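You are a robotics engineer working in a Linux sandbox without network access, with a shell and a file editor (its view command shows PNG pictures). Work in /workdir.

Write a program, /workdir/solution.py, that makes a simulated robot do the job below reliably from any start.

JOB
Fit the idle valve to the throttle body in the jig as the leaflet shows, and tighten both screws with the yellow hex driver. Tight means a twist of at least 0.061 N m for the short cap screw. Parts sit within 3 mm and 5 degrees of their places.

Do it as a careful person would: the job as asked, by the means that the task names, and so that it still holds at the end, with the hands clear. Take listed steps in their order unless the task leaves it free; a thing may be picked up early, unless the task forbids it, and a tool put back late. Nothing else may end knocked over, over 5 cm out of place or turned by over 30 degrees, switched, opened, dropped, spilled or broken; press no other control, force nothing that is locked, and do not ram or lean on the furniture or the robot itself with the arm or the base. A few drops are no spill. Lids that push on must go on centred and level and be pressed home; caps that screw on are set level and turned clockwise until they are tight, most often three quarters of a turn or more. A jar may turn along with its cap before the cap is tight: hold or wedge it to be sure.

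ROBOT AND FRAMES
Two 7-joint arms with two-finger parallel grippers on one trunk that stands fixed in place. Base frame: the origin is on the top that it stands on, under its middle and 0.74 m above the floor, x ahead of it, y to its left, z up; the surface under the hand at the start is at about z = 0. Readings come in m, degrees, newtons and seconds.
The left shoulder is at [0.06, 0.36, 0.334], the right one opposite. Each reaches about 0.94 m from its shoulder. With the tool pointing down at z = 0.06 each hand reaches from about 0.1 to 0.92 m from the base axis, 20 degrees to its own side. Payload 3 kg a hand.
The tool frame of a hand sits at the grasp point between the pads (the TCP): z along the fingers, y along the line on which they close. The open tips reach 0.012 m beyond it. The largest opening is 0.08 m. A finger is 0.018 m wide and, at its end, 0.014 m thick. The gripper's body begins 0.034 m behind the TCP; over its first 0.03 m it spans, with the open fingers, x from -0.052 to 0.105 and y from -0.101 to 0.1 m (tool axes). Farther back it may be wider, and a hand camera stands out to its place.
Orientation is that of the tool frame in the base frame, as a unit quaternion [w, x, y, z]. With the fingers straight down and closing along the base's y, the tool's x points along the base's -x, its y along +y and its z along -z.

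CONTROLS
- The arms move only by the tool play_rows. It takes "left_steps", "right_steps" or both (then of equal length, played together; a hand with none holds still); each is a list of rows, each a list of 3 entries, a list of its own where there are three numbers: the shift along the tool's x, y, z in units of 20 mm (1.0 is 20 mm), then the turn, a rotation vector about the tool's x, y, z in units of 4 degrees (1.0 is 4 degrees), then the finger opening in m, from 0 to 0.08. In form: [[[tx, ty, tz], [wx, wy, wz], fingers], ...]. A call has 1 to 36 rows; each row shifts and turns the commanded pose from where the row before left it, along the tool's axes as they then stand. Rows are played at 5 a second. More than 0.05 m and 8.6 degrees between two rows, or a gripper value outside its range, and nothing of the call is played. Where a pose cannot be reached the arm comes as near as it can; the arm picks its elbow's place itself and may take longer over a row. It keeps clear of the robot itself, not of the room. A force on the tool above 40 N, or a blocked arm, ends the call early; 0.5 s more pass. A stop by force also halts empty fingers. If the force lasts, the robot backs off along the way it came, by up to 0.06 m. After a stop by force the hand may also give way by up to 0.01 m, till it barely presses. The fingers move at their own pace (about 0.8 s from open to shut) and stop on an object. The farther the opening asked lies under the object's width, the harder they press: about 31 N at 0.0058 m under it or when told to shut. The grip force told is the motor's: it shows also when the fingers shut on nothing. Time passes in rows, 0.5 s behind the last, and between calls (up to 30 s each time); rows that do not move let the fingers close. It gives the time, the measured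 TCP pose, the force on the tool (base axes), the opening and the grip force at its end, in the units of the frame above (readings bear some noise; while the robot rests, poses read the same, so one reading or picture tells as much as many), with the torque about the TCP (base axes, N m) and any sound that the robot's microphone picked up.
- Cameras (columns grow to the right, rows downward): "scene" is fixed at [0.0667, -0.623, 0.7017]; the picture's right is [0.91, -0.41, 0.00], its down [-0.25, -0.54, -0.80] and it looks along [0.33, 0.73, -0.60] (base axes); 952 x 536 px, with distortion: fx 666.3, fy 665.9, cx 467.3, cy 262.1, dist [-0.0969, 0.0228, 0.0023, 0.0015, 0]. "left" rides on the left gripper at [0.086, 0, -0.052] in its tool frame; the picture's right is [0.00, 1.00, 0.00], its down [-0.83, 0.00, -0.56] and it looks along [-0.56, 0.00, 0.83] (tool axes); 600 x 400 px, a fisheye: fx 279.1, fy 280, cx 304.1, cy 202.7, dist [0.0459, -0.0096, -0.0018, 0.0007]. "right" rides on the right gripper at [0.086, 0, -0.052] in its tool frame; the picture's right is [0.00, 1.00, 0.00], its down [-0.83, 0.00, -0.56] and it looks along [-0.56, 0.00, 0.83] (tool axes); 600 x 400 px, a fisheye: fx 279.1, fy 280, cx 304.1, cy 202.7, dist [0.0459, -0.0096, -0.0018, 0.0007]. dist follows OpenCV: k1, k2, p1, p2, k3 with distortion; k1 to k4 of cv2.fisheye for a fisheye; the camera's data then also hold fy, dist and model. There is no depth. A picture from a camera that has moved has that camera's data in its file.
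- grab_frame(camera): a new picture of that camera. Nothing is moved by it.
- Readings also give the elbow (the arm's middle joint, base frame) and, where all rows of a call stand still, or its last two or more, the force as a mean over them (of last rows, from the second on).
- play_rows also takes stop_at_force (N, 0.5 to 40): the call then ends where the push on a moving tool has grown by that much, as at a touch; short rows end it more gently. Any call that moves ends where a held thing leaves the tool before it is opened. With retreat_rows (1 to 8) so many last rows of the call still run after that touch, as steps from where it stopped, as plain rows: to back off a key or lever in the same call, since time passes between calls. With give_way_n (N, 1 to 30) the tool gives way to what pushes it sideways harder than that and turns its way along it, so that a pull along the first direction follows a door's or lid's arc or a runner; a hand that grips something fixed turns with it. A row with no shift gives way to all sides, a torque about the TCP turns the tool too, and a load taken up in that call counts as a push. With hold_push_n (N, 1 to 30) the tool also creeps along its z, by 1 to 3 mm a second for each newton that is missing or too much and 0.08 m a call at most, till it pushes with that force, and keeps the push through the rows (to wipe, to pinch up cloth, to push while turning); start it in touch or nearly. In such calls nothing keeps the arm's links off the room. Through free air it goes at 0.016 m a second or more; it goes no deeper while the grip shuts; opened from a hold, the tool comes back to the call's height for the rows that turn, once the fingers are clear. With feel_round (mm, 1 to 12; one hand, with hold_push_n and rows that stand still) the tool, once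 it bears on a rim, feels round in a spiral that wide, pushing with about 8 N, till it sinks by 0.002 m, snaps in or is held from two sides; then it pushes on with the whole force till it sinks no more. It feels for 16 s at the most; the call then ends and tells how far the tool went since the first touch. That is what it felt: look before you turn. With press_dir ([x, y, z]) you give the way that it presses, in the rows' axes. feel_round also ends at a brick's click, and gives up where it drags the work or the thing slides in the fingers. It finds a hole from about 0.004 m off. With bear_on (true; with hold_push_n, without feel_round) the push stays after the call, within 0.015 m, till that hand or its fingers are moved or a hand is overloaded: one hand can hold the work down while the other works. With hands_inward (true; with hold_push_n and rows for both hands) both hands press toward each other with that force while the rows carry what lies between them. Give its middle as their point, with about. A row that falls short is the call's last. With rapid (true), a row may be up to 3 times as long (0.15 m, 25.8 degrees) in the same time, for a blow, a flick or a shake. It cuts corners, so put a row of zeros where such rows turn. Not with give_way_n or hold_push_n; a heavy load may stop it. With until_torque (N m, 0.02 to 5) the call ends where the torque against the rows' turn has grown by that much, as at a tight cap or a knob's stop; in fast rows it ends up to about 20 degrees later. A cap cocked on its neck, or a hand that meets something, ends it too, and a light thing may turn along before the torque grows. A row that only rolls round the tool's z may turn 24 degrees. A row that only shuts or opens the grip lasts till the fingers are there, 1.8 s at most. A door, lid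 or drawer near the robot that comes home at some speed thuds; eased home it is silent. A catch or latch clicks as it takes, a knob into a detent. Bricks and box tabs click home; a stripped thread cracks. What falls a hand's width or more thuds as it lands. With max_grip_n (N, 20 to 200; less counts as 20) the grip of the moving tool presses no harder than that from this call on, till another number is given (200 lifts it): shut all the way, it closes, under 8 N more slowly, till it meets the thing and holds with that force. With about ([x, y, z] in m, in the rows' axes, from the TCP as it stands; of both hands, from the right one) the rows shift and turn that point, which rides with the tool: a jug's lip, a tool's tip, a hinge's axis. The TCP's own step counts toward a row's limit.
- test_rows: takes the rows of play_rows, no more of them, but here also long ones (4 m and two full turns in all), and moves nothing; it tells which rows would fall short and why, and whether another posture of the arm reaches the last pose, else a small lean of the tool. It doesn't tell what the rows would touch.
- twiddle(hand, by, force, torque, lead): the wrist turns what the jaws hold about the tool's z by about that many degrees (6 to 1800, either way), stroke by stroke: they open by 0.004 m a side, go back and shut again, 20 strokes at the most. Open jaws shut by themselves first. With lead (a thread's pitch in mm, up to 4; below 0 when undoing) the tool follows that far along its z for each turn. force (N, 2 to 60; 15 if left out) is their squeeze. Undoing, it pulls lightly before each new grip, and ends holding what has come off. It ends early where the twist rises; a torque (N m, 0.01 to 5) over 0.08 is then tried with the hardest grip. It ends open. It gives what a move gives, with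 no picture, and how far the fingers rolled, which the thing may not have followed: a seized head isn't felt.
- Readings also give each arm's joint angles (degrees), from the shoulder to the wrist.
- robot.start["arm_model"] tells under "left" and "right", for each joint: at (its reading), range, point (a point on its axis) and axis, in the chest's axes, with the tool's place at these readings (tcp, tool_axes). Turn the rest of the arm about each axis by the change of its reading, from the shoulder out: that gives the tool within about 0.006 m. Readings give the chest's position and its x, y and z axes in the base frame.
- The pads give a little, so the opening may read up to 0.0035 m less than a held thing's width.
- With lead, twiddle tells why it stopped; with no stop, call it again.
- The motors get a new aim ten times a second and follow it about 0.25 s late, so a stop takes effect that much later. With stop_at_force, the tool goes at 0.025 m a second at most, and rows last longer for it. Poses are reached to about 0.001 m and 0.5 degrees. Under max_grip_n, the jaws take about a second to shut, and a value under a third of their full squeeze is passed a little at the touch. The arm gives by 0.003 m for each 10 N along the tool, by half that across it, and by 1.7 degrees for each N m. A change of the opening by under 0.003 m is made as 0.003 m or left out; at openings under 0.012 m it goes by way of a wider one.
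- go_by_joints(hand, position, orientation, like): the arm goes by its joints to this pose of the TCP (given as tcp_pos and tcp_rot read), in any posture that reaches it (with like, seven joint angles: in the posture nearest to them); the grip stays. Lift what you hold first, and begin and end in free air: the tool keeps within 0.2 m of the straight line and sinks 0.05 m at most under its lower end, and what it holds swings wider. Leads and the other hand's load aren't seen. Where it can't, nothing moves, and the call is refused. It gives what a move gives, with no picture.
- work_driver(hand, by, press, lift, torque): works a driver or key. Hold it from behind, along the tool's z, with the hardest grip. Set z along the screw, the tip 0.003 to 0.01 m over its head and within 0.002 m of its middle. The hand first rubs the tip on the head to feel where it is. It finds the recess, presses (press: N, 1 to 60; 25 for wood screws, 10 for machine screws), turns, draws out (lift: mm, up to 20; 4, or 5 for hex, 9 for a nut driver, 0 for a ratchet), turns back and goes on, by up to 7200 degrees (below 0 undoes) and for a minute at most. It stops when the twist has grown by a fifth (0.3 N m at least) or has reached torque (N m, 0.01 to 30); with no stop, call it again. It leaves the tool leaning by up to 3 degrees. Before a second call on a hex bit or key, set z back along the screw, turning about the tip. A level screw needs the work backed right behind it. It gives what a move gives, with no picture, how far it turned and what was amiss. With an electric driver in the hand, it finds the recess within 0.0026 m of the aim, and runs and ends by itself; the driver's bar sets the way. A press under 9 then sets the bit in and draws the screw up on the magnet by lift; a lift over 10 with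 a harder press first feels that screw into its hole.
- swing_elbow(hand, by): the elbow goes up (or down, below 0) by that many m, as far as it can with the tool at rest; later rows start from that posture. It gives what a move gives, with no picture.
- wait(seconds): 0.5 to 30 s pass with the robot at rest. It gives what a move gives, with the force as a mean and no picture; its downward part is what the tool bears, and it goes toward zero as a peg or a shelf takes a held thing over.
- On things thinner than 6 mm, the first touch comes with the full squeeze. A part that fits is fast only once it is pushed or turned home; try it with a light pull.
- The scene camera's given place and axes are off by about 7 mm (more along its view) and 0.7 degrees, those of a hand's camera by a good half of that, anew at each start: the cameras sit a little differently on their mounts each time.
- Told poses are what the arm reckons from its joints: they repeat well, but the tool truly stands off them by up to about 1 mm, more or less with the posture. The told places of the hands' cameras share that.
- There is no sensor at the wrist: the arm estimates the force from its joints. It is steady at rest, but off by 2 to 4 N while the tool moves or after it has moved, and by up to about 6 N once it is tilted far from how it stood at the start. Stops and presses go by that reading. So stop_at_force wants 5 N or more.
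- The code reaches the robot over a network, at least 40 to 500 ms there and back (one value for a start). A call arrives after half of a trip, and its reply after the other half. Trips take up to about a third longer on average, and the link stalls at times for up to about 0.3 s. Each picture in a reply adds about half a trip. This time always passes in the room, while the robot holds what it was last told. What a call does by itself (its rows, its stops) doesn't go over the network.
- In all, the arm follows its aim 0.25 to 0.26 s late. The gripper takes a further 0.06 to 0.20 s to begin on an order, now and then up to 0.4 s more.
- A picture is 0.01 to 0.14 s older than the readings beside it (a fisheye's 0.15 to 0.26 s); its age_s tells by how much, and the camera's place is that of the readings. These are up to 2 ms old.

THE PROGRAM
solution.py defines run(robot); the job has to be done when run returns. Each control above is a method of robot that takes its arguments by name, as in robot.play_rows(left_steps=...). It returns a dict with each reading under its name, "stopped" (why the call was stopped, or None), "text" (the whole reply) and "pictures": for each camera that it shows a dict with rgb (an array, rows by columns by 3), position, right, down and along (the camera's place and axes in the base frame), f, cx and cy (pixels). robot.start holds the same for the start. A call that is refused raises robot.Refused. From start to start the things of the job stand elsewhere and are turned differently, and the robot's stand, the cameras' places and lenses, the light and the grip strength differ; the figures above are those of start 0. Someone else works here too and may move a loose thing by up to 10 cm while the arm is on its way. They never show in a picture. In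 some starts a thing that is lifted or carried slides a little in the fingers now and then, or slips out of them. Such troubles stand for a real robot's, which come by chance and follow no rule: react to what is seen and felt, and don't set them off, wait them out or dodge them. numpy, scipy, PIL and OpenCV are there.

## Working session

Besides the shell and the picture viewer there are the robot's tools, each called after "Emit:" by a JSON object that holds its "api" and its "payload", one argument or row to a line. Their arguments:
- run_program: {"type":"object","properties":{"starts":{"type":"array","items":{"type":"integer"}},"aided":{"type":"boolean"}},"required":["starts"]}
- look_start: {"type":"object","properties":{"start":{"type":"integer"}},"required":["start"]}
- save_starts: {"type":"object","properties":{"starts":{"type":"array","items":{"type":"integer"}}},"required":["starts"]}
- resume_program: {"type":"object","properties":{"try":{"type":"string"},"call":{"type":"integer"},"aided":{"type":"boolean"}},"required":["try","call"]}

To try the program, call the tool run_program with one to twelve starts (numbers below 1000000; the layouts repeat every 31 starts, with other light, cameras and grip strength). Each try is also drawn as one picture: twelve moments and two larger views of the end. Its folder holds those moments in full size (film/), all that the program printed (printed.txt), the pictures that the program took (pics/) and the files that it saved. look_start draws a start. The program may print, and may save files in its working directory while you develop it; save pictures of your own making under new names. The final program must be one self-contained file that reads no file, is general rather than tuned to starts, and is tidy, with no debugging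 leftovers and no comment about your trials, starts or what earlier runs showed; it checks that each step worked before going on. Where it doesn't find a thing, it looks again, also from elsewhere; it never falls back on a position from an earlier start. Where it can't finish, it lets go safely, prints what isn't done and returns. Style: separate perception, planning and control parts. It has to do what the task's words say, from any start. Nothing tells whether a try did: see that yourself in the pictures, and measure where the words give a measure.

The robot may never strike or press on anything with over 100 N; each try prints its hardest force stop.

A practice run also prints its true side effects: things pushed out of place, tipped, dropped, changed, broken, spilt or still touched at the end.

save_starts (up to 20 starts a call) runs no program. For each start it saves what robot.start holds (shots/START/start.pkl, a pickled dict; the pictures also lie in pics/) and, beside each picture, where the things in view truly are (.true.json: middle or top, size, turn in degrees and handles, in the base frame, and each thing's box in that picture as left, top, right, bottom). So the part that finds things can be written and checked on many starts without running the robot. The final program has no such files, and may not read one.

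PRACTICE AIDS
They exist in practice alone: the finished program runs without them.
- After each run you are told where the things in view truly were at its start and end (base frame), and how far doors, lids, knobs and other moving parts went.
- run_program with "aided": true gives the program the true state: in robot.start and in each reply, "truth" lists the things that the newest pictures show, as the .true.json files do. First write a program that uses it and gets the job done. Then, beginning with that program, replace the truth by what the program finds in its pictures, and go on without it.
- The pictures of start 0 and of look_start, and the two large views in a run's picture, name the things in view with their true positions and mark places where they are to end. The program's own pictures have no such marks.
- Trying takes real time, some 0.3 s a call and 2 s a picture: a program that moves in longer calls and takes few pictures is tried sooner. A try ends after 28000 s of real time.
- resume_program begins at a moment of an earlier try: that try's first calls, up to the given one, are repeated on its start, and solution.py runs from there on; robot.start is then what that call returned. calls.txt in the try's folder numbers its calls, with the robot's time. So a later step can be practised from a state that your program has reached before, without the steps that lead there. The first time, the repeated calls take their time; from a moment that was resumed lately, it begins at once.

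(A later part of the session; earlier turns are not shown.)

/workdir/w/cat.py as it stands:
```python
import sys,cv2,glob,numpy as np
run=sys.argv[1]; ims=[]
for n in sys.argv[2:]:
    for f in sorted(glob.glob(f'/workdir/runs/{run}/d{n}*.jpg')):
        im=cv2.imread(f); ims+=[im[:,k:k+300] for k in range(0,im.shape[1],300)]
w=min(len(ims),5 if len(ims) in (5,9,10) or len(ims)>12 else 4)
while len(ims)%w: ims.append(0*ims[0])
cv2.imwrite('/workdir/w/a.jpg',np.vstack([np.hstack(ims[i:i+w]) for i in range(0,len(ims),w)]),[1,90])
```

View /workdir/runs/043_start55/film.png

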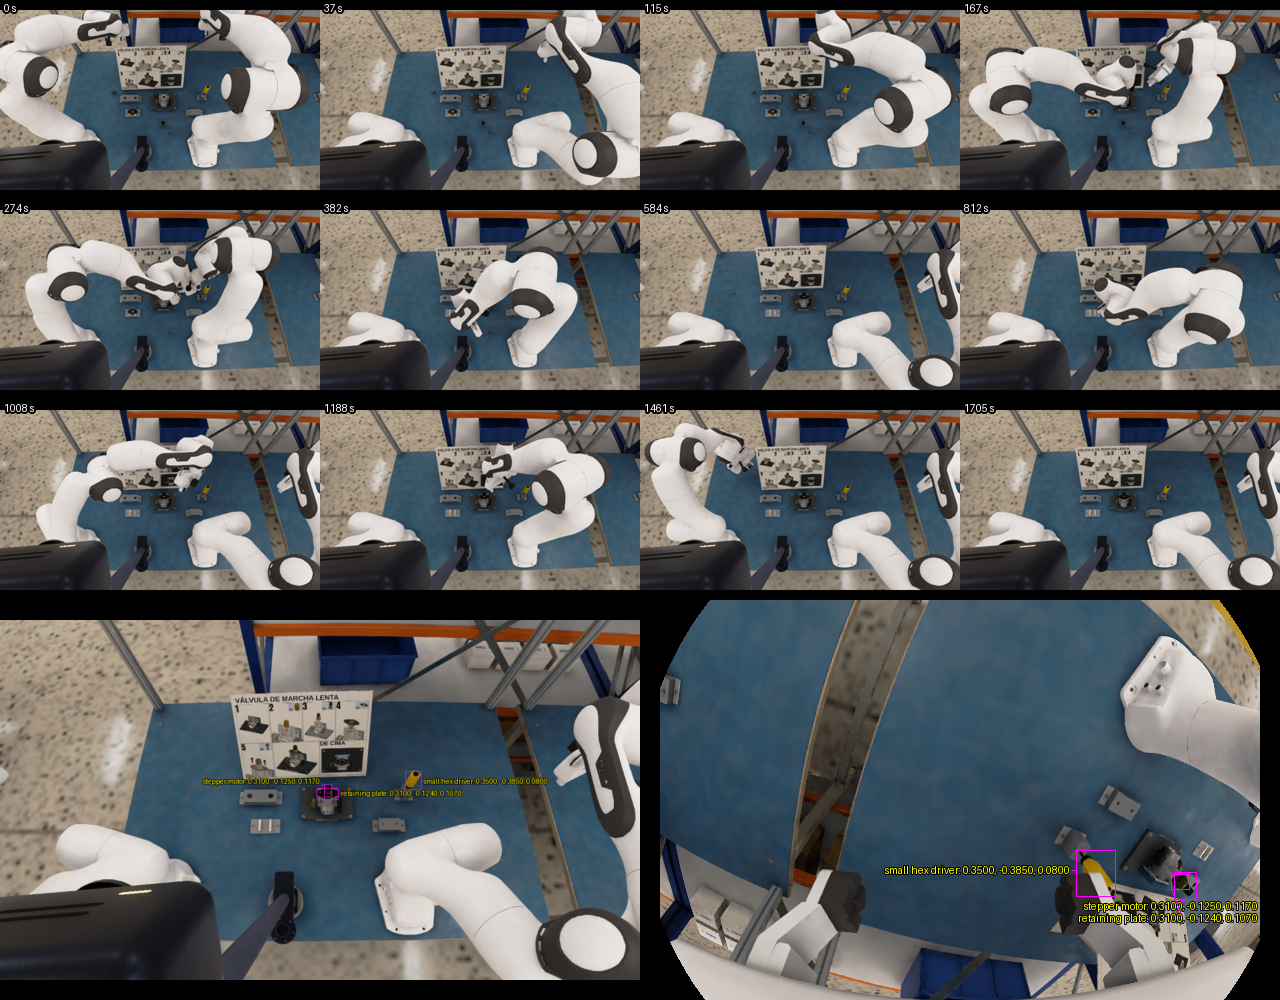

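```bash
cd /workdir && python3 w/cat.py 043_start55 0226 0248 0332 0451 && awk '/^\[c226 /{f=1} /^\[c249 /{exit} f' runs/043_start55/log.txt | cut -c1-190 | grep -v "examine" ; ls runs/043_start55/pics | awk -F_ '$1>=226 && $1<=250' | grep png | tr '\n' ' '
```

```text
[c226 t459 r486] inspect screw [40.36 37.67 14.37] ax[19.8 53.7 -0.4] x160 13s
[c226 t459 r486] plan screw None 0s
[c226 t459 r494] PRINT Moving the screw to the open table first.
[c226 t459 r494] plan screw ('right', 'cost 16.3', 'open 75', 'grip', array([ 1.43,  2.14, 20.05]), 'lean 45', 'tilt 45', 'pickcost 16.3') 8s
[c227 t473 r500]   grip 75.3 -> 75.0 0.1
[c228 t475 r501]    travel right [327. -55. 135.] cost 16.3 [ 49.  19.   8. 126. -20.  79. -13.] off 1 1.4s
[c229 t479 r503]   feel left 0.3  tcp [17.61 70.66 65.43] ax[ -6.  -40.1 -40.5] x-99 err[0.1  0.28 0.33] F[-0.4  0.  -0.3] gap 75.0
[c230 t479 r504] last look [-0.23  0.9   0.  ] like 0.23
[c232 t482 r506]   feel left -0.3  tcp [15.6  61.67 38.43] ax[ -6.  -40.1 -40.5] x-99 err[-0.43  0.25 -0.43] F[-1.5 -0.5 -0.5] gap 75.0
[c233 t484 r507]   feel left -0.1  tcp [15.5  56.77 27.73] ax[ -6.  -40.1 -40.5] x-99 err[ 0.09 -0.54  0.12] F[ 0.2 -0.7 -0.4] gap 75.0
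[c234 t486 r508]   grip 0.0 -> 0.0 19.9
[c234 t486 r508]   raised the fingers closed to 0.0 mm
[c235 t487 r509]   grip 75.3 -> 75.4 0.0
[c237 t491 r511] PRINT Setback with the screw: the fingers closed to 0.0 mm
[c240 t497 r513]    travel right [ 244. -701.  369.] cost 0.0 [ 15. -55. -55. 135. -45.  95. -45.] off 0 2.8s
[c244 t505 r518]    travel right [321. -13.  96.] cost 1.3 [  43.   22.   10.  126.   -4.   65. -101.] off 2 4.1s
[c247 t511 r523]    travel right [371.  -0.  73.] cost 2.1 [ 44.  18.   4. 139.  -3.  26.  32.] off 1 3.2s
[c248 t511 r532] inspect screw None 18s
[c248 t511 r532] PRINT Looking for the screw again.
[c252 t526 r539]    travel right [ 244. -701.  369.] cost 0.0 [ 15. -55. -55. 135. -45.  95. -45.] off 0 6.8s
[c254 t530 r542]    travel left [307. 281. 332.] cost 1.2 [  4. -40.   8. 153.   9.  88.   8.] off 0 2.9s
[c256 t532 r543]    travel left [250.  94. 327.] cost 0.8 [ 39. -29.  22. 145.  -6.  81. -30.] off 0 0.9s
[c258 t535 r545]    travel left [307.  31. 332.] cost 1.0 [ 26. -16.  20. 133.  19.  78.  37.] off 1 1.1s
[c262 t541 r549]    travel left [244. 701. 369.] cost 0.0 [ 15. -55. -55. 135. -45.  95. -45.] off 0 2.6s
[c264 t545 r551]    travel right [ 307. -389.  332.] cost 1.1 [ -1. -42.  -4. 154.  -4.  88.  -3.] off 0 1.9s
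[c266 t547 r553]    travel right [ 250. -212.  327.] cost 1.4 [ 38. -50.  13. 160. -10.  83. -42.] off 0 1.1s
[c268 t550 r555]    travel right [ 307. -149.  332.] cost 1.1 [ 19. -30.  14. 146.  17.  82.  25.] off 1 1.1s
[c270 t555 r558]    travel right [ 374. -106.  148.] cost 1.3 [  28.   -3.   13.  153.  -14.   34. -109.] off 2 2.1s
[c273 t560 r562]    travel right [263. -29. 140.] cost 1.2 [  40.   -3.   23.  156.  -39.   34. -107.] off 3 2.0s
[c276 t566 r566]    travel right [235. -88. 145.] cost 2.1 [ 40. -11.  21. 161.  -6.  42.  28.] off 1 2.7s
[c280 t571 r570]    travel right [ 361. -205.  140.] cost 1.0 [ 19.  -4.   4. 154.  15.  50. -32.] off 1 2.4s
[c281 t571 r580] stock [('screw', [377.0, 350.0, 4.0]), ('screw', [16.0, -50.0, 2.0])] 9s
[c283 t584 r586]    travel right [ 244. -701.  369.] cost 0.0 [ 15. -55. -55. 135. -45.  95. -45.] off 0 5.7s
[c285 t588 r589]    travel left [412. 352.  76.] cost 0.8 [ -1.   7.  -1. 154.  30.  35. -77.] off 0 2.3s
[c287 t590 r591]    travel left [389. 313.  74.] cost 0.8 [   6.    8.    4.  152.  -10.   42. -103.] off 1 1.1s
[c288 t590 r592] inspect screw [ 73.08 465.42   2.81] ax[-19.5  53.6   5.7] x-160 12s
[c288 t590 r595] plan screw ('left', 'cost 6.8', 'open 20', 'grip', array([-20.2 ,   0.  ,  10.41]), 'lean -84', 'tilt 0', 'pickcost 1.9') 3s
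[c289 t595 r597]   grip 20.2 -> 20.0 0.2
[c290 t597 r598]    travel left [375. 359. 123.] cost 1.9 [-24. -13.  30. 171.  18.  22. -82.] off 3 0.9s
[c291 t601 r600]   feel left -0.1  tcp [ 66.28 483.53  53.03] ax[  0.   -0.2 -57.3] x110 err[ 0.16 -0.95 -0.09] F[ 0.9 -1.7 -0.6] gap 20.0
[c292 t601 r601] last look [-0.27  0.41  0.  ] like 0.33
[c294 t605 r603]   feel left 0.0  tcp [ 66.28 484.03  25.13] ax[  0.   -0.2 -57.3] x110 err[ 0.34 -0.66  0.01] F[ 0.4 -1.8 -1.3] gap 20.0
[c295 t607 r604]   feel left -0.4  tcp [ 66.08 484.63  12.73] ax[  0.2  -0.1 -57.3] x110 err[ 0.16 -0.1  -0.39] F[ 1.2 -2.  -1.6] gap 20.0
[c296 t608 r604]   grip 0.0 -> 7.3 25.0
[c297 t610 r606]   move held [ 72.9  465.62  17.98] ax[-19.4  53.6   5.8] x-71 err[ 0.05 -0.08  0.21] F[ 1.1 -1.9 -0.7] gap 7.3
[c298 t612 r607]   move held [ 72.87 465.71  41.87] ax[-19.4  53.6   5.8] x-70 err[ 0.06 -0.   -0.89] F[ 1.5 -1.5 -2. ] gap 7.3
[c299 t614 r609]   move held [ 72.68 465.8  112.6 ] ax[-19.4  53.6   5.7] x-70 err[-0.16  0.14 -0.19] F[ 1.5 -1.5 -1.1] gap 7.3
[c299 t614 r610] seat [ 0.  24.1 97.5] ax[-0.   0.  57.3] x75 cost 4.6 0s
[c300 t620 r616]    travel left [311. -93. 186.] cost 4.6 [ 29.  15.  14. 144. 113.  72.  18.] off 3 6.0s
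[c302 t626 r622]    travel right [ 317. -157.  215.] cost 3.3 [  16.   -6.   -3.  152.   47.   80. -182.] off 1 5.2s
[c305 t630 r627]   feel left -0.4  held [ -0.22  24.27 121.24] ax[ 0.2 -0.2 57.3] x75 err[ 0.05  0.1  -0.33] F[-1.3 -2.5 -5.2] gap 7.0
[c307 t630 r630] held screw like 0.46 views 2 at [ -1.29  23.7  121.05] ax[ 0.2 -0.2 57.3] x75 change [-0.82  0.88 -0.19  0.04 -0.01  0.01] 0.9s
[c308 t633 r632]   move held [  0.41  24.5  121.25] ax[ 0.2 -0.2 57.3] x75 err[0.25 0.33 0.17] F[-0.5 -3.1 -4.4] gap 7.0
[c309 t635 r633]   feel left -0.4  held [  0.51  24.4  112.25] ax[ 0.2 -0.2 57.3] x75 err[ 0.35  0.25 -0.38] F[-0.5 -2.2 -5.2] gap 7.0
[c310 t638 r636]   feel left 0.4  held [  0.19  23.77 100.47] ax[ 0.2 -0.1 57.3] x75 err[ 0.04 -0.36  0.38] F[-0.1 -5.5 -4.1] gap 7.0
[c311 t640 r637]   grip 16.0 -> 15.9 0.1
[c317 t651 r643]    travel left [244. 701. 369.] cost 0.0 [ 16. -55. -55. 135. -45.  95. -45.] off 1 3.8s
[c318 t654 r644]    travel right [335. -67. 186.] cost 0.9 [ 29.   5.  12. 135.  14.  70. -88.] off 5 1.4s
[c320 t656 r647]    travel right [276. -50. 171.] cost 1.1 [ 42.   9.  23. 134. -24.  78. -99.] off 1 1.1s
[c321 t656 r648] seated screw like 0.56 at [ 0.06 24.04 98.15] ax[ 0.3 -0.7 57.3] x75 0.4s
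[c324 t663 r653]    travel right [ 244. -701.  369.] cost 0.0 [ 15. -55. -55. 135. -45.  95. -45.] off 0 3.2s
[c329 t672 r657]    travel left [111. -82.  46.] cost 4.7 [ 50.  28.  25. 131.  12.  46.  54.] off 0 4.2s
[c331 t676 r661]    travel left [ 90. -75.  69.] cost 6.0 [ 57.  23.  18. 134.  38.  51.  -0.] off 1 1.7s
[c332 t676 r662] inspect screw None 14s
[c332 t676 r662] PRINT Looking for the screw again.
[c334 t681 r665]    travel left [326. 211. 332.] cost 1.0 [ 15. -32.   8. 147.  12.  84.  18.] off 0 2.2s
[c336 t683 r666]    travel left [269.  24. 327.] cost 0.7 [ 51. -14.  13. 132. -11.  81. -23.] off 0 1.0s
[c338 t686 r669]    travel left [326. -39. 332.] cost 1.0 [ 41.  -4.  10. 122.  17.  76.  44.] off 3 1.3s
[c342 t692 r673]    travel left [244. 701. 369.] cost 0.0 [ 15. -55. -55. 135. -45.  95. -45.] off 0 3.3s
[c344 t696 r674]    travel right [ 326. -459.  332.] cost 0.9 [ -6. -36.  -9. 150. -10.  86. -11.] off 0 1.8s
[c346 t698 r676]    travel right [ 269. -282.  327.] cost 1.8 [ 33. -58.   5. 165. -17.  84. -50.] off 0 1.0s
[c348 t701 r678]    travel right [ 326. -219.  332.] cost 1.1 [ 12. -33.   9. 148.  12.  84.  16.] off 1 1.1s
[c350 t706 r681]    travel right [ 374. -106.  148.] cost 1.3 [  28.   -3.   12.  153.  -14.   33. -109.] off 3 1.9s
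[c353 t711 r685]    travel right [241. -17. 157.] cost 1.2 [  41.   -2.   25.  148.  -15.   50. -115.] off 0 2.1s
[c355 t716 r689]    travel right [235. -88. 145.] cost 2.1 [ 40. -11.  22. 161.  -6.  42.  29.] off 2 2.2s
[c359 t722 r693]    travel right [ 361. -205.  140.] cost 1.0 [ 19.  -4.   4. 154.  15.  50. -32.] off 0 2.5s
[c360 t722 r702] stock [('screw', [53.0, 5.0, 3.0])] 9s
[c363 t736 r709]    travel right [64. 92. 68.] cost 1.8 [ 49.  29.  32. 129.  13.  52. -46.] off 0 6.3s
[c367 t742 r714]    travel right [123. -56.  36.] cost 2.9 [ 60.  12.  15. 160.  63.  24.   4.] off 2 3.5s
[c368 t742 r716] inspect screw None 13s
[c370 t747 r719]    travel right [141.  11.  47.] cost 2.0 [ 53.  18.  16. 147.  36.  38.   5.] off 1 2.2s
[c373 t751 r721]    travel right [120. -89.  37.] cost 3.0 [ 54.  10.  21. 165.  66.  23.   0.] off 1 1.6s
[c374 t751 r724] inspect screw None 8s
[c378 t761 r729]    travel right [ 244. -701.  369.] cost 0.0 [ 15. -55. -55. 135. -45.  95. -45.] off 0 4.4s
[c381 t766 r731]    travel left [264. 110.  68.] cost 1.5 [  60.    7.   -1.  158.  -48.   37. -106.] off 1 2.4s
[c383 t770 r734]    travel left [270.  57.  61.] cost 2.0 [ 46.  12.   9. 151.  -1.  33. -18.] off 3 1.7s
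[c384 t770 r739] inspect screw None 15s
[c384 t770 r739] PRINT Looking for the screw again.
[c386 t778 r742]    travel left [368. 270. 332.] cost 0.8 [  6. -28.   7. 144.   7.  84.   9.] off 0 3.3s
[c388 t780 r744]    travel left [311.  83. 327.] cost 0.7 [ 39. -20.  16. 138. -12.  78. -32.] off 0 1.0s
[c390 t783 r746]    travel left [368.  20. 332.] cost 0.9 [ 28.  -7.  14. 124.  15.  78.  36.] off 3 1.3s
[c394 t788 r749]    travel left [244. 701. 369.] cost 0.0 [ 15. -55. -55. 135. -45.  95. -45.] off 0 2.3s
[c396 t793 r751]    travel right [ 368. -400.  332.] cost 0.8 [-12. -30.   6. 145.  -0.  84.  -8.] off 1 2.0s
[c398 t795 r753]    travel right [ 311. -223.  327.] cost 1.1 [ 26. -42.  14. 156. -13.  77. -49.] off 0 1.0s
[c400 t798 r755]    travel right [ 368. -160.  332.] cost 1.0 [  8. -22.  18. 138.  15.  82.  20.] off 2 1.1s
[c402 t802 r758]    travel right [ 374. -106.  148.] cost 1.3 [  32.   -3.    9.  153.  -14.   33. -109.] off 9 2.1s
[c405 t806 r762]    travel right [241. -17. 157.] cost 1.2 [  44.   -2.   22.  148.  -15.   49. -115.] off 0 1.9s
[c407 t812 r765]    travel right [235. -88. 145.] cost 2.1 [ 41. -11.  21. 161.  -7.  43.  29.] off 1 2.2s
[c411 t817 r770]    travel right [ 361. -205.  140.] cost 1.0 [ 19.  -4.   3. 154.  15.  50. -32.] off 1 2.5s
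[c412 t817 r779] stock [('screw', [54.0, -15.0, 3.0])] 8s
[c415 t830 r784]    travel right [125.  42.  63.] cost 1.8 [ 49.  18.  22. 145.  49.  39. -43.] off 1 5.5s
[c417 t834 r787]    travel right [103.  86.  46.] cost 2.9 [ 60.  29.  14. 128.  30.  54.  32.] off 1 1.4s
[c418 t834 r789] inspect screw None 11s
[c428 t853 r799]    travel right [ 621. -708.   83.] cost 1.0 [-30.  36.  -2. 108.  15.  27. -44.] off 0 9.6s
[c432 t860 r804]    travel right [ 570. -716.   74.] cost 2.0 [-16.  35. -13. 121.  53.   5.  40.] off 0 3.3s
[c433 t860 r805] inspect screw None 15s
[c438 t872 r811]    travel right [ 199. -147.   54.] cost 3.4 [ 26.   9.  40. 164. -55.  45. -21.] off 0 5.3s
[c444 t883 r819]    travel right [ 244. -701.  369.] cost 0.0 [ 15. -55. -55. 135. -45.  95. -45.] off 0 5.3s
[c450 t893 r824]    travel left [ 215. -122.   90.] cost 7.8 [  66.   19.    8.  133.  -31.   33. -110.] off 3 5.0s
[c451 t893 r829] inspect screw [ 14.77 -32.29  14.47] ax[  3.7 -56.9   5.1] x4 24s
[c451 t893 r829] plan screw None 0s
[c451 t893 r837]   raised no hand gets at it
[c451 t893 r837] PRINT Setback with the screw: no hand gets at it
[c457 t916 r847]    travel left [244. 701. 369.] cost 0.0 [ 15. -55. -55. 135. -45.  95. -45.] off 0 10.0s
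[c457 t916 r847] PRINT Looking for the screw again.
[c459 t920 r849]    travel left [295. 264. 332.] cost 1.2 [  7. -42.   9. 154.  10.  88.  11.] off 0 1.7s
[c461 t922 r851]    travel left [238.  77. 327.] cost 1.1 [ 59. -25.   6. 143. -12.  82. -22.] off 1 1.2s
[c463 t925 r853]    travel left [295.  14. 332.] cost 1.0 [ 44. -15.   5. 133.  17.  76.  42.] off 1 1.3s
[c467 t931 r857]    travel left [244. 701. 369.] cost 0.0 [ 15. -55. -55. 135. -45.  95. -45.] off 0 2.9s
[c469 t935 r859]    travel right [ 295. -406.  332.] cost 1.2 [ -5. -44.  -3. 155.  -5.  89.  -6.] off 0 1.8s
[c471 t937 r860]    travel right [ 238. -229.  327.] cost 1.6 [ 36. -55.  14. 163.  -9.  85. -44.] off 0 1.0s
[c473 t940 r862]    travel right [ 295. -166.  332.] cost 1.2 [ 15. -34.  15. 148.  18.  84.  22.] off 0 1.2s
[c475 t945 r866]    travel right [ 374. -106.  148.] cost 1.3 [  25.   -3.   15.  153.  -14.   34. -109.] off 2 2.2s
[c478 t949 r870]    travel right [241. -17. 157.] cost 1.2 [  38.   -2.   28.  148.  -14.   49. -115.] off 0 2.1s
[c480 t954 r874]    travel right [235. -88. 145.] cost 2.1 [ 39. -11.  23. 161.  -6.  42.  28.] off 3 2.5s
[c484 t960 r878]    travel right [ 361. -205.  140.] cost 1.0 [ 20.  -4.   3. 154.  15.  50. -32.] off 2 2.9s
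[c485 t960 r888] stock [] 9s
[c490 t979 r897]    travel right [220. -88.  75.] cost 3.8 [  69.    2.   -3.  165. -103.   32.   54.] off 3 7.9s
[c496 t988 r904]    travel right [ 244. -701.  369.] cost 0.0 [ 15. -56. -55. 135. -45.  95. -45.] off 1 4.4s
[c501 t998 r908]    travel left [ 298. -221.   92.] cost 6.8 [ 52.  58.  14.  65.  10.  95. -78.] off 1 4.2s
[c502 t998 r917] agreement 0.03
[c502 t998 r917] agreement 0.00
[c502 t998 r917] inspect screw None 29s
[c507 t1016 r925]    travel left [244. 701. 369.] cost 0.0 [ 15. -55. -55. 135. -45.  95. -45.] off 0 7.5s
[c510 t1021 r927]    travel right [ 561. -730.   82.] cost 0.9 [-33.  34.  -6. 110.  28.  39. -65.] off 1 2.3s
[c512 t1024 r930]    travel right [ 563. -722.   82.] cost 1.2 [-13.  34. -22. 117.   2.  24.  16.] off 0 1.3s
[c513 t1024 r931] inspect screw None 14s
[c513 t1024 r933]   raised no camera gets a sight of it
[c513 t1024 r933] inspect screw None 2s
[c513 t1024 r933] PRINT Looking for the screw again.
[c515 t1032 r936]    travel right [ 244. -701.  369.] cost 0.0 [ 15. -55. -55. 135. -45.  95. -45.] off 0 3.3s
[c517 t1036 r938]    travel left [347. 212. 332.] cost 0.9 [ 14. -29.   8. 145.  11.  83.  17.] off 0 2.2s
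[c519 t1038 r940]    travel left [290.  25. 327.] cost 0.7 [ 51. -12.  11. 131. -13.  81. -24.] off 0 1.0s
[c521 t1041 r942]    travel left [347. -38. 332.] cost 1.0 [ 41.  -2.   8. 119.  16.  77.  43.] off 3 1.2s
[c525 t1048 r946]    travel left [244. 701. 369.] cost 0.0 [ 15. -55. -55. 135. -45.  95. -45.] off 0 2.7s
[c527 t1051 r947]    travel right [ 347. -458.  332.] cost 0.8 [ -4. -32. -10. 147. -10.  84.  -9.] off 0 1.3s
[c529 t1053 r949]    travel right [ 290. -281.  327.] cost 1.6 [ 32. -53.   4. 164. -19.  81. -50.] off 1 0.9s
[c531 t1056 r950]    travel right [ 347. -218.  332.] cost 1.0 [ 13. -29.   8. 145.  10.  83.  17.] off 0 1.1s
[c533 t1060 r954]    travel right [ 374. -106.  148.] cost 1.3 [  28.   -3.   12.  153.  -14.   34. -109.] off 2 2.0s
[c536 t1064 r957]    travel right [241. -17. 157.] cost 1.2 [  41.   -2.   25.  148.  -15.   50. -115.] off 0 2.3s
[c538 t1070 r961]    travel right [235. -88. 145.] cost 2.1 [ 41. -11.  21. 161.  -7.  43.  29.] off 1 2.1s
[c542 t1075 r967]    travel right [ 361. -205.  140.] cost 1.0 [ 18.  -4.   4. 154.  16.  50. -32.] off 0 4.2s
[c543 t1075 r975] stock [] 8s
[c545 t1086 r980]    travel right [ 421. -371.   65.] cost 0.8 [-12.  16.   5. 143.  16.  50. -65.] off 1 4.8s
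[c548 t1092 r984]    travel right [ 447. -417.   62.] cost 1.8 [ -7.  19.  -0. 138.  -6.  50.  48.] off 1 2.6s
[c549 t1092 r991] inspect screw None 17s
[c553 t1107 r999]    travel right [334. -41.  82.] cost 2.0 [ 36.  21.  22. 134. -38.  60.  66.] off 1 6.4s
[c556 t1112 r1003]    travel right [265. -22.  74.] cost 5.3 [ 47.  19.  26. 144. -67.  60.  69.] off 0 2.2s
[c557 t1112 r1013] inspect screw None 22s
[c559 t1130 r1022]    travel right [343. -62.  83.] cost 2.3 [  47.   18.    6.  135.  -27.   56. -120.] off 2 7.6s
[c562 t1135 r1025]    travel right [357. -21.  64.] cost 3.1 [ 55.  17.  -5. 143. -71.  25.   9.] off 1 2.6s
[c563 t1135 r1027] inspect screw None 14s
[c563 t1135 r1027] PRINT Looking for the screw again.
[c567 t1143 r1031]    travel right [ 244. -701.  369.] cost 0.0 [ 15. -55. -55. 135. -45.  95. -45.] off 0 3.5s
[c569 t1148 r1033]    travel left [353. 285. 332.] cost 0.9 [  4. -32.   7. 147.   7.  85.   7.] off 0 2.0s
[c571 t1150 r1035]    travel left [296.  98. 327.] cost 0.7 [ 36. -25.  19. 142. -10.  78. -33.] off 0 0.9s
[c573 t1153 r1037]    travel left [353.  35. 332.] cost 0.9 [ 25. -10.  16. 128.  16.  78.  35.] off 1 1.2s
[c577 t1158 r1040]    travel left [244. 701. 369.] cost 0.0 [ 15. -55. -55. 135. -45.  95. -45.] off 0 2.5s
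[c579 t1162 r1042]    travel right [ 353. -385.  332.] cost 0.9 [-10. -33.   6. 148.   1.  85.  -6.] off 1 1.8s
[c581 t1165 r1044]    travel right [ 296. -208.  327.] cost 1.1 [ 30. -42.  15. 156. -12.  78. -46.] off 0 0.9s
[c583 t1168 r1046]    travel right [ 353. -145.  332.] cost 1.0 [  9. -23.  20. 139.  16.  82.  21.] off 1 1.1s
[c585 t1172 r1049]    travel right [ 374. -106.  148.] cost 1.3 [  32.   -3.    9.  153.  -14.   34. -109.] off 9 2.0s
[c588 t1177 r1053]    travel right [241. -17. 157.] cost 1.2 [  44.   -2.   22.  148.  -15.   50. -115.] off 0 2.0s
[c590 t1182 r1057]    travel right [235. -88. 145.] cost 2.1 [ 41. -11.  20. 161.  -6.  42.  29.] off 1 2.4s
[c594 t1188 r1061]    travel right [ 361. -205.  140.] cost 1.0 [ 18.  -4.   5. 154.  16.  50. -32.] off 0 2.7s
[c598 t1194 r1065]    travel right [ 234. -665.  112.] cost 0.7 [-22.  10. -32. 144.  -8.  59. -54.] off 2 2.8s
[c600 t1197 r1067]    travel right [ 231. -495.   97.] cost 0.9 [-36.   2.  -6. 159.   6.  62.  -7.] off 3 1.1s
[c605 t1203 r1072]    travel right [ 245. -215.  111.] cost 1.6 [  6.  -7.  25. 164.  20.  56. -29.] off 2 3.0s
[c609 t1208 r1075]    travel right [203.  -6. 130.] cost 0.9 [ 24.   1.  41. 151.  14.  42. -28.] off 0 2.3s
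[c613 t1215 r1079]    travel right [ 244. -701.  369.] cost 0.0 [ 15. -55. -55. 135. -45.  95. -45.] off 0 2.9s
[c616 t1220 r1081]    travel left [250. 152. 105.] cost 0.8 [ 42.   4.  -2. 153.  18.  60. -18.] off 6 2.3s
[c618 t1223 r1083]    travel left [264. 375.  96.] cost 3.2 [  3.   2.  -6. 161.  -2.  62.  -1.] off 3 1.0s
[c621 t1226 r1086]    travel left [244. 701. 369.] cost 0.0 [ 15. -56. -55. 135. -45.  95. -45.] off 1 1.7s
[c623 t1231 r1088]    travel right [ 444. -651.  131.] cost 0.5 [-26.  15. -12. 130.   8.  50. -49.] off 1 2.0s
[c625 t1234 r1091]    travel right [ 471. -430.  125.] cost 0.2 [-11.  11.   1. 137.  -1.  54. -52.] off 0 1.3s
[c628 t1239 r1095]    travel right [ 398. -180.  125.] cost 1.2 [  29.   -0.    4.  154.  -38.   36. -100.] off 7 3.0s
[c633 t1245 r1099]    travel right [ 244. -701.  369.] cost 0.0 [ 15. -55. -55. 135. -45.  95. -45.] off 0 2.8s
[c637 t1251 r1102]    travel left [373. 117. 112.] cost 1.1 [ 51.   6.  -4. 150. -51.  43. -74.] off 4 2.7s
[c641 t1257 r1106]    travel left [456. 380. 130.] cost 0.4 [ -2.   4.  -2. 146.   4.  45. -50.] off 2 2.9s
[c642 t1257 r1118] stock [('screw', [636.0, 155.0, 3.0])] 11s
[c643 t1271 r1124]    travel left [561. 239.  43.] cost 3.0 [ -4.  31.   7. 126.  66.  48.  34.] off 1 5.6s
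[c645 t1275 r1127]    travel left [577. 246.  75.] cost 4.8 [  8.  26.  -3. 128.  67.  43. 103.] off 1 1.3s
[c646 t1275 r1128] inspect screw None 10s
[c649 t1281 r1132]    travel left [91. 58. 34.] cost 2.7 [ 52.  18.  14. 157.  68.  44.   0.] off 2 3.0s
[c653 t1289 r1138]    travel left [244. 701. 369.] cost 0.0 [ 15. -55. -55. 135. -45.  95. -45.] off 0 3.7s
[c657 t1298 r1142]    travel right [ 63. 129.  41.] cost 4.3 [ 49.  33.  32. 130.  29.  36.  33.] off 0 3.9s
[c658 t1298 r1144] inspect screw None 16s
[c668 t1319 r1155]    travel right [ 508. -349.   45.] cost 1.6 [ -3.  26.  -2. 131.  34.  49.  18.] off 0 10.8s
[c670 t1322 r1158]    travel right [ 486. -349.   65.] cost 2.7 [ -6.  15.   5. 146.  64.  28. -15.] off 1 1.3s
[c671 t1322 r1160] inspect screw None 16s
[c671 t1322 r1160] PRINT Looking for the screw again.
[c674 t1329 r1163]    travel right [ 244. -701.  369.] cost 0.0 [ 15. -55. -55. 135. -45.  95. -45.] off 0 2.9s
[c676 t1334 r1164]    travel left [294. 243. 332.] cost 1.2 [ 11. -41.   9. 153.  12.  87.  14.] off 0 1.9s
[c678 t1336 r1166]    travel left [237.  56. 327.] cost 1.3 [ 62. -21.   4. 140. -12.  83. -19.] off 1 1.1s
[c680 t1339 r1168]    travel left [294.  -7. 332.] cost 1.0 [ 45. -12.   6. 131.  17.  75.  44.] off 1 1.1s
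[c684 t1345 r1172]    travel left [244. 701. 369.] cost 0.0 [ 15. -55. -55. 135. -45.  95. -45.] off 0 2.8s
[c686 t1349 r1174]    travel right [ 294. -427.  332.] cost 1.1 [ -8. -44.  -4. 155.  -6.  88.  -9.] off 0 1.8s
[c688 t1352 r1175]    travel right [ 237. -250.  327.] cost 1.9 [ 36. -59.  12. 165. -10.  87. -46.] off 0 1.1s
[c690 t1354 r1178]    travel right [ 294. -187.  332.] cost 1.2 [ 14. -37.  14. 150.  16.  85.  20.] off 1 1.2s
[c692 t1359 r1181]    travel right [ 374. -106.  148.] cost 1.3 [  26.   -3.   15.  153.  -13.   33. -110.] off 3 2.0s
[c695 t1364 r1184]    travel right [241. -17. 157.] cost 1.2 [  39.   -2.   27.  148.  -14.   49. -115.] off 0 2.0s
[c697 t1369 r1188]    travel right [235. -88. 145.] cost 2.1 [ 39. -11.  23. 161.  -6.  43.  28.] off 3 2.4s
[c701 t1374 r1193]    travel right [ 361. -205.  140.] cost 1.0 [ 19.  -4.   4. 154.  15.  50. -33.] off 0 2.7s
[c705 t1380 r1197]    travel right [ 234. -665.  112.] cost 0.7 [-21.  11. -33. 143.  -7.  59. -54.] off 2 2.8s
[c707 t1383 r1199]    travel right [ 231. -495.   97.] cost 0.9 [-34.   3.  -8. 159.   6.  62.  -7.] off 5 1.5s
[c712 t1390 r1204]    travel right [ 245. -215.  111.] cost 1.6 [  8.  -7.  23. 164.  19.  55. -28.] off 2 3.5s
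[c716 t1396 r1208]    travel right [203.  -6. 130.] cost 0.9 [ 25.   1.  40. 151.  15.  41. -28.] off 0 2.9s
[c720 t1403 r1212]    travel right [ 244. -701.  369.] cost 0.0 [ 15. -55. -55. 135. -45.  95. -45.] off 0 3.0s
[c723 t1408 r1215]    travel left [250. 152. 105.] cost 0.8 [ 42.   4.  -2. 154.  18.  60. -18.] off 6 2.5s
[c725 t1411 r1217]    travel left [264. 375.  96.] cost 3.2 [  4.   2.  -6. 161.  -2.  62.  -1.] off 4 1.4s
[c728 t1415 r1220]    travel left [244. 701. 369.] cost 0.0 [ 15. -55. -55. 135. -45.  95. -45.] off 0 1.8s
[c730 t1420 r1222]    travel right [ 444. -651.  131.] cost 0.5 [-26.  15. -12. 130.   8.  50. -48.] off 1 2.0s
[c732 t1422 r1223]    travel right [ 471. -430.  125.] cost 0.2 [-11.  11.   1. 137.  -1.  55. -52.] off 0 0.8s
[c736 t1427 r1227]    travel right [ 398. -180.  125.] cost 1.2 [  35.   -0.   -3.  154.  -38.   36. -100.] off 0 2.8s
[c741 t1434 r1232]    travel right [ 244. -701.  369.] cost 0.0 [ 15. -55. -55. 135. -45.  95. -45.] off 0 3.2s
[c745 t1440 r1234]    travel left [373. 117. 112.] cost 1.1 [ 50.   6.  -4. 149. -51.  44. -74.] off 3 2.8s
[c749 t1446 r1239]    travel left [456. 380. 130.] cost 0.4 [ -3.   3.  -0. 147.   3.  45. -50.] off 1 3.1s
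[c750 t1446 r1251] stock [('screw', [512.0, 170.0, 4.0])] 12s
[c751 t1461 r1257]    travel left [573. 245.  52.] cost 1.7 [ -5.  30.  10. 126.  59.  40. -22.] off 0 5.2s
[c753 t1464 r1259]    travel left [534. 239.  40.] cost 3.0 [  3.  33.  -0. 122.  49.  58.  50.] off 1 1.3s
[c754 t1464 r1262] inspect screw None 11s
[c755 t1468 r1264]    travel left [602. 321.  84.] cost 0.8 [ 10.  22.  -5. 136.   6.  12.   0.] off 1 1.7s
[c757 t1472 r1267]    travel left [565. 297.  78.] cost 1.5 [-10.  21.  15. 140. -19.  13. -97.] off 1 1.6s
[c758 t1472 r1268] inspect screw None 6s
[c761 t1479 r1272]    travel left [244. 701. 369.] cost 0.0 [ 15. -56. -55. 135. -45.  95. -45.] off 1 2.9s
[c765 t1486 r1275]    travel right [276. -36.  98.] cost 1.3 [ 36.  17.  19. 135.  -5.  62. -98.] off 0 3.1s
[c767 t1492 r1280]    travel right [252.  -8.  68.] cost 4.2 [ 47.  15.  17. 145. -33.  38.  39.] off 0 2.3s
[c768 t1492 r1286] inspect screw None 18s
[c768 t1492 r1286] PRINT Looking for the screw again.
[c771 t1503 r1291]    travel right [ 244. -701.  369.] cost 0.0 [ 15. -55. -55. 135. -45.  95. -45.] off 0 4.7s
[c773 t1507 r1292]    travel left [364. 224. 332.] cost 0.9 [ 12. -26.   8. 143.  10.  83.  15.] off 0 1.6s
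[c775 t1509 r1294]    travel left [307.  37. 327.] cost 0.6 [ 46. -13.  13. 132. -13.  80. -26.] off 2 0.9s
[c777 t1512 r1296]    travel left [364. -26. 332.] cost 0.9 [ 37.  -2.  10. 119.  15.  77.  41.] off 3 1.1s
[c781 t1518 r1300]    travel left [244. 701. 369.] cost 0.0 [ 15. -55. -55. 135. -45.  95. -45.] off 0 2.8s
[c783 t1522 r1301]    travel right [ 364. -446.  332.] cost 0.8 [ -3. -29.  -9. 145.  -8.  84.  -8.] off 0 1.8s
[c785 t1525 r1303]    travel right [ 307. -269.  327.] cost 1.4 [ 31. -48.   4. 161. -19.  79. -50.] off 0 1.2s
[c787 t1528 r1305]    travel right [ 364. -206.  332.] cost 1.0 [ -3. -27.  23. 141.  16.  84.  12.] off 1 1.1s
[c789 t1532 r1309]    travel right [ 374. -106.  148.] cost 1.3 [  35.   -3.    5.  153.  -14.   34. -109.] off 5 2.1s
[c792 t1537 r1313]    travel right [241. -17. 157.] cost 1.2 [  48.   -2.   19.  148.  -15.   49. -115.] off 1 2.0s
[c794 t1542 r1317]    travel right [235. -88. 145.] cost 2.1 [ 40. -11.  22. 161.  -6.  42.  28.] off 2 2.3s
[c798 t1548 r1322]    travel right [ 361. -205.  140.] cost 1.0 [ 18.  -4.   4. 154.  15.  50. -32.] off 0 2.8s
[c802 t1554 r1326]    travel right [ 234. -665.  112.] cost 0.7 [-22.  11. -32. 143.  -7.  60. -54.] off 2 2.7s
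[c804 t1557 r1329]    travel right [ 231. -495.   97.] cost 0.9 [-34.   3.  -7. 159.   6.  62.  -7.] off 5 1.2s
[c809 t1564 r1334]    travel right [ 245. -215.  111.] cost 1.6 [  7.  -7.  24. 164.  20.  56. -28.] off 2 3.5s
[c813 t1571 r1338]    travel right [203.  -6. 130.] cost 0.9 [ 25.   1.  40. 151.  15.  41. -28.] off 0 3.1s
[c817 t1578 r1343]    travel right [ 244. -701.  369.] cost 0.0 [ 15. -55. -55. 135. -45.  95. -45.] off 0 3.1s
[c820 t1583 r1345]    travel left [250. 152. 105.] cost 0.8 [ 42.   4.  -2. 154.  18.  59. -17.] off 6 2.1s
[c822 t1585 r1347]    travel left [264. 375.  96.] cost 3.2 [  5.   2.  -8. 161.  -2.  62.  -1.] off 5 1.1s
[c825 t1590 r1350]    travel left [244. 701. 369.] cost 0.0 [ 15. -55. -55. 135. -45.  95. -45.] off 0 2.3s
[c827 t1595 r1353]    travel right [ 444. -651.  131.] cost 0.5 [-26.  15. -12. 130.   9.  50. -49.] off 1 2.1s
[c829 t1598 r1355]    travel right [ 471. -430.  125.] cost 0.2 [-11.  11.   2. 137.  -1.  55. -52.] off 0 1.1s
[c832 t1604 r1359]    travel right [ 398. -180.  125.] cost 1.2 [ 41.  -0.  -8. 155. -38.  36. -99.] off 5 2.7s
[c836 t1609 r1363]    travel right [ 244. -701.  369.] cost 0.0 [ 15. -55. -55. 135. -45.  95. -45.] off 0 2.3s
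[c840 t1615 r1365]    travel left [373. 117. 112.] cost 1.1 [ 50.   6.  -4. 150. -51.  44. -74.] off 3 3.0s
[c844 t1621 r1370]    travel left [456. 380. 130.] cost 0.4 [ -2.   4.  -2. 146.   4.  45. -50.] off 2 3.3s
[c845 t1621 r1385] stock [('screw', [325.0, -398.0, 2.0])] 14s
[c847 t1640 r1395]    travel left [244. 701. 369.] cost 0.0 [ 15. -55. -55. 135. -45.  95. -45.] off 0 9.0s
[c849 t1646 r1398]    travel right [ 406. -440.   62.] cost 1.4 [-23.  13.   4. 150.  28.  41. -34.] off 0 2.6s
[c852 t1650 r1401]    travel right [ 283. -479.   39.] cost 2.5 [-24.   7.  -4. 168.  47.  25. -10.] off 0 2.0s
[c853 t1650 r1412] agreement 0.00
[c853 t1650 r1412] agreement 0.22
[c853 t1650 r1412] inspect screw None 26s
[c855 t1664 r1418]    travel right [ 244. -701.  369.] cost 0.0 [ 15. -56. -55. 135. -45.  95. -45.] off 1 5.8s
[c859 t1672 r1422]    travel left [334.  82.  68.] cost 1.5 [ 39.  20.  14. 137. -33.  57. -95.] off 0 3.7s
[c862 t1678 r1426]    travel left [406. 100.  76.] cost 2.5 [ 46.  14.  -7. 146. -50.  27.  50.] off 1 2.9s
[c863 t1678 r1429] inspect screw None 17s
[c866 t1688 r1434]    travel left [486. 240.  52.] cost 2.2 [ -1.  21.   9. 141.  69.  38. -32.] off 0 4.6s
[c870 t1696 r1439]    travel left [419. 112.  91.] cost 2.9 [ 40.  14.   1. 141. -44.  43.  48.] off 0 4.3s
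[c871 t1696 r1441] inspect screw None 13s
[c871 t1696 r1441] PRINT Giving up: the screw was not found. Not done: putting in the screws, tightening the screws, putting the driver back.
[c875 t1705 r1445]    travel left [244. 701. 369.] cost 0.0 [ 15. -55. -55. 135. -45.  95. -45.] off 0 3.9s
[c875 t1705 r1445] END NoneType: None

226_right.png 239_left.png 
```

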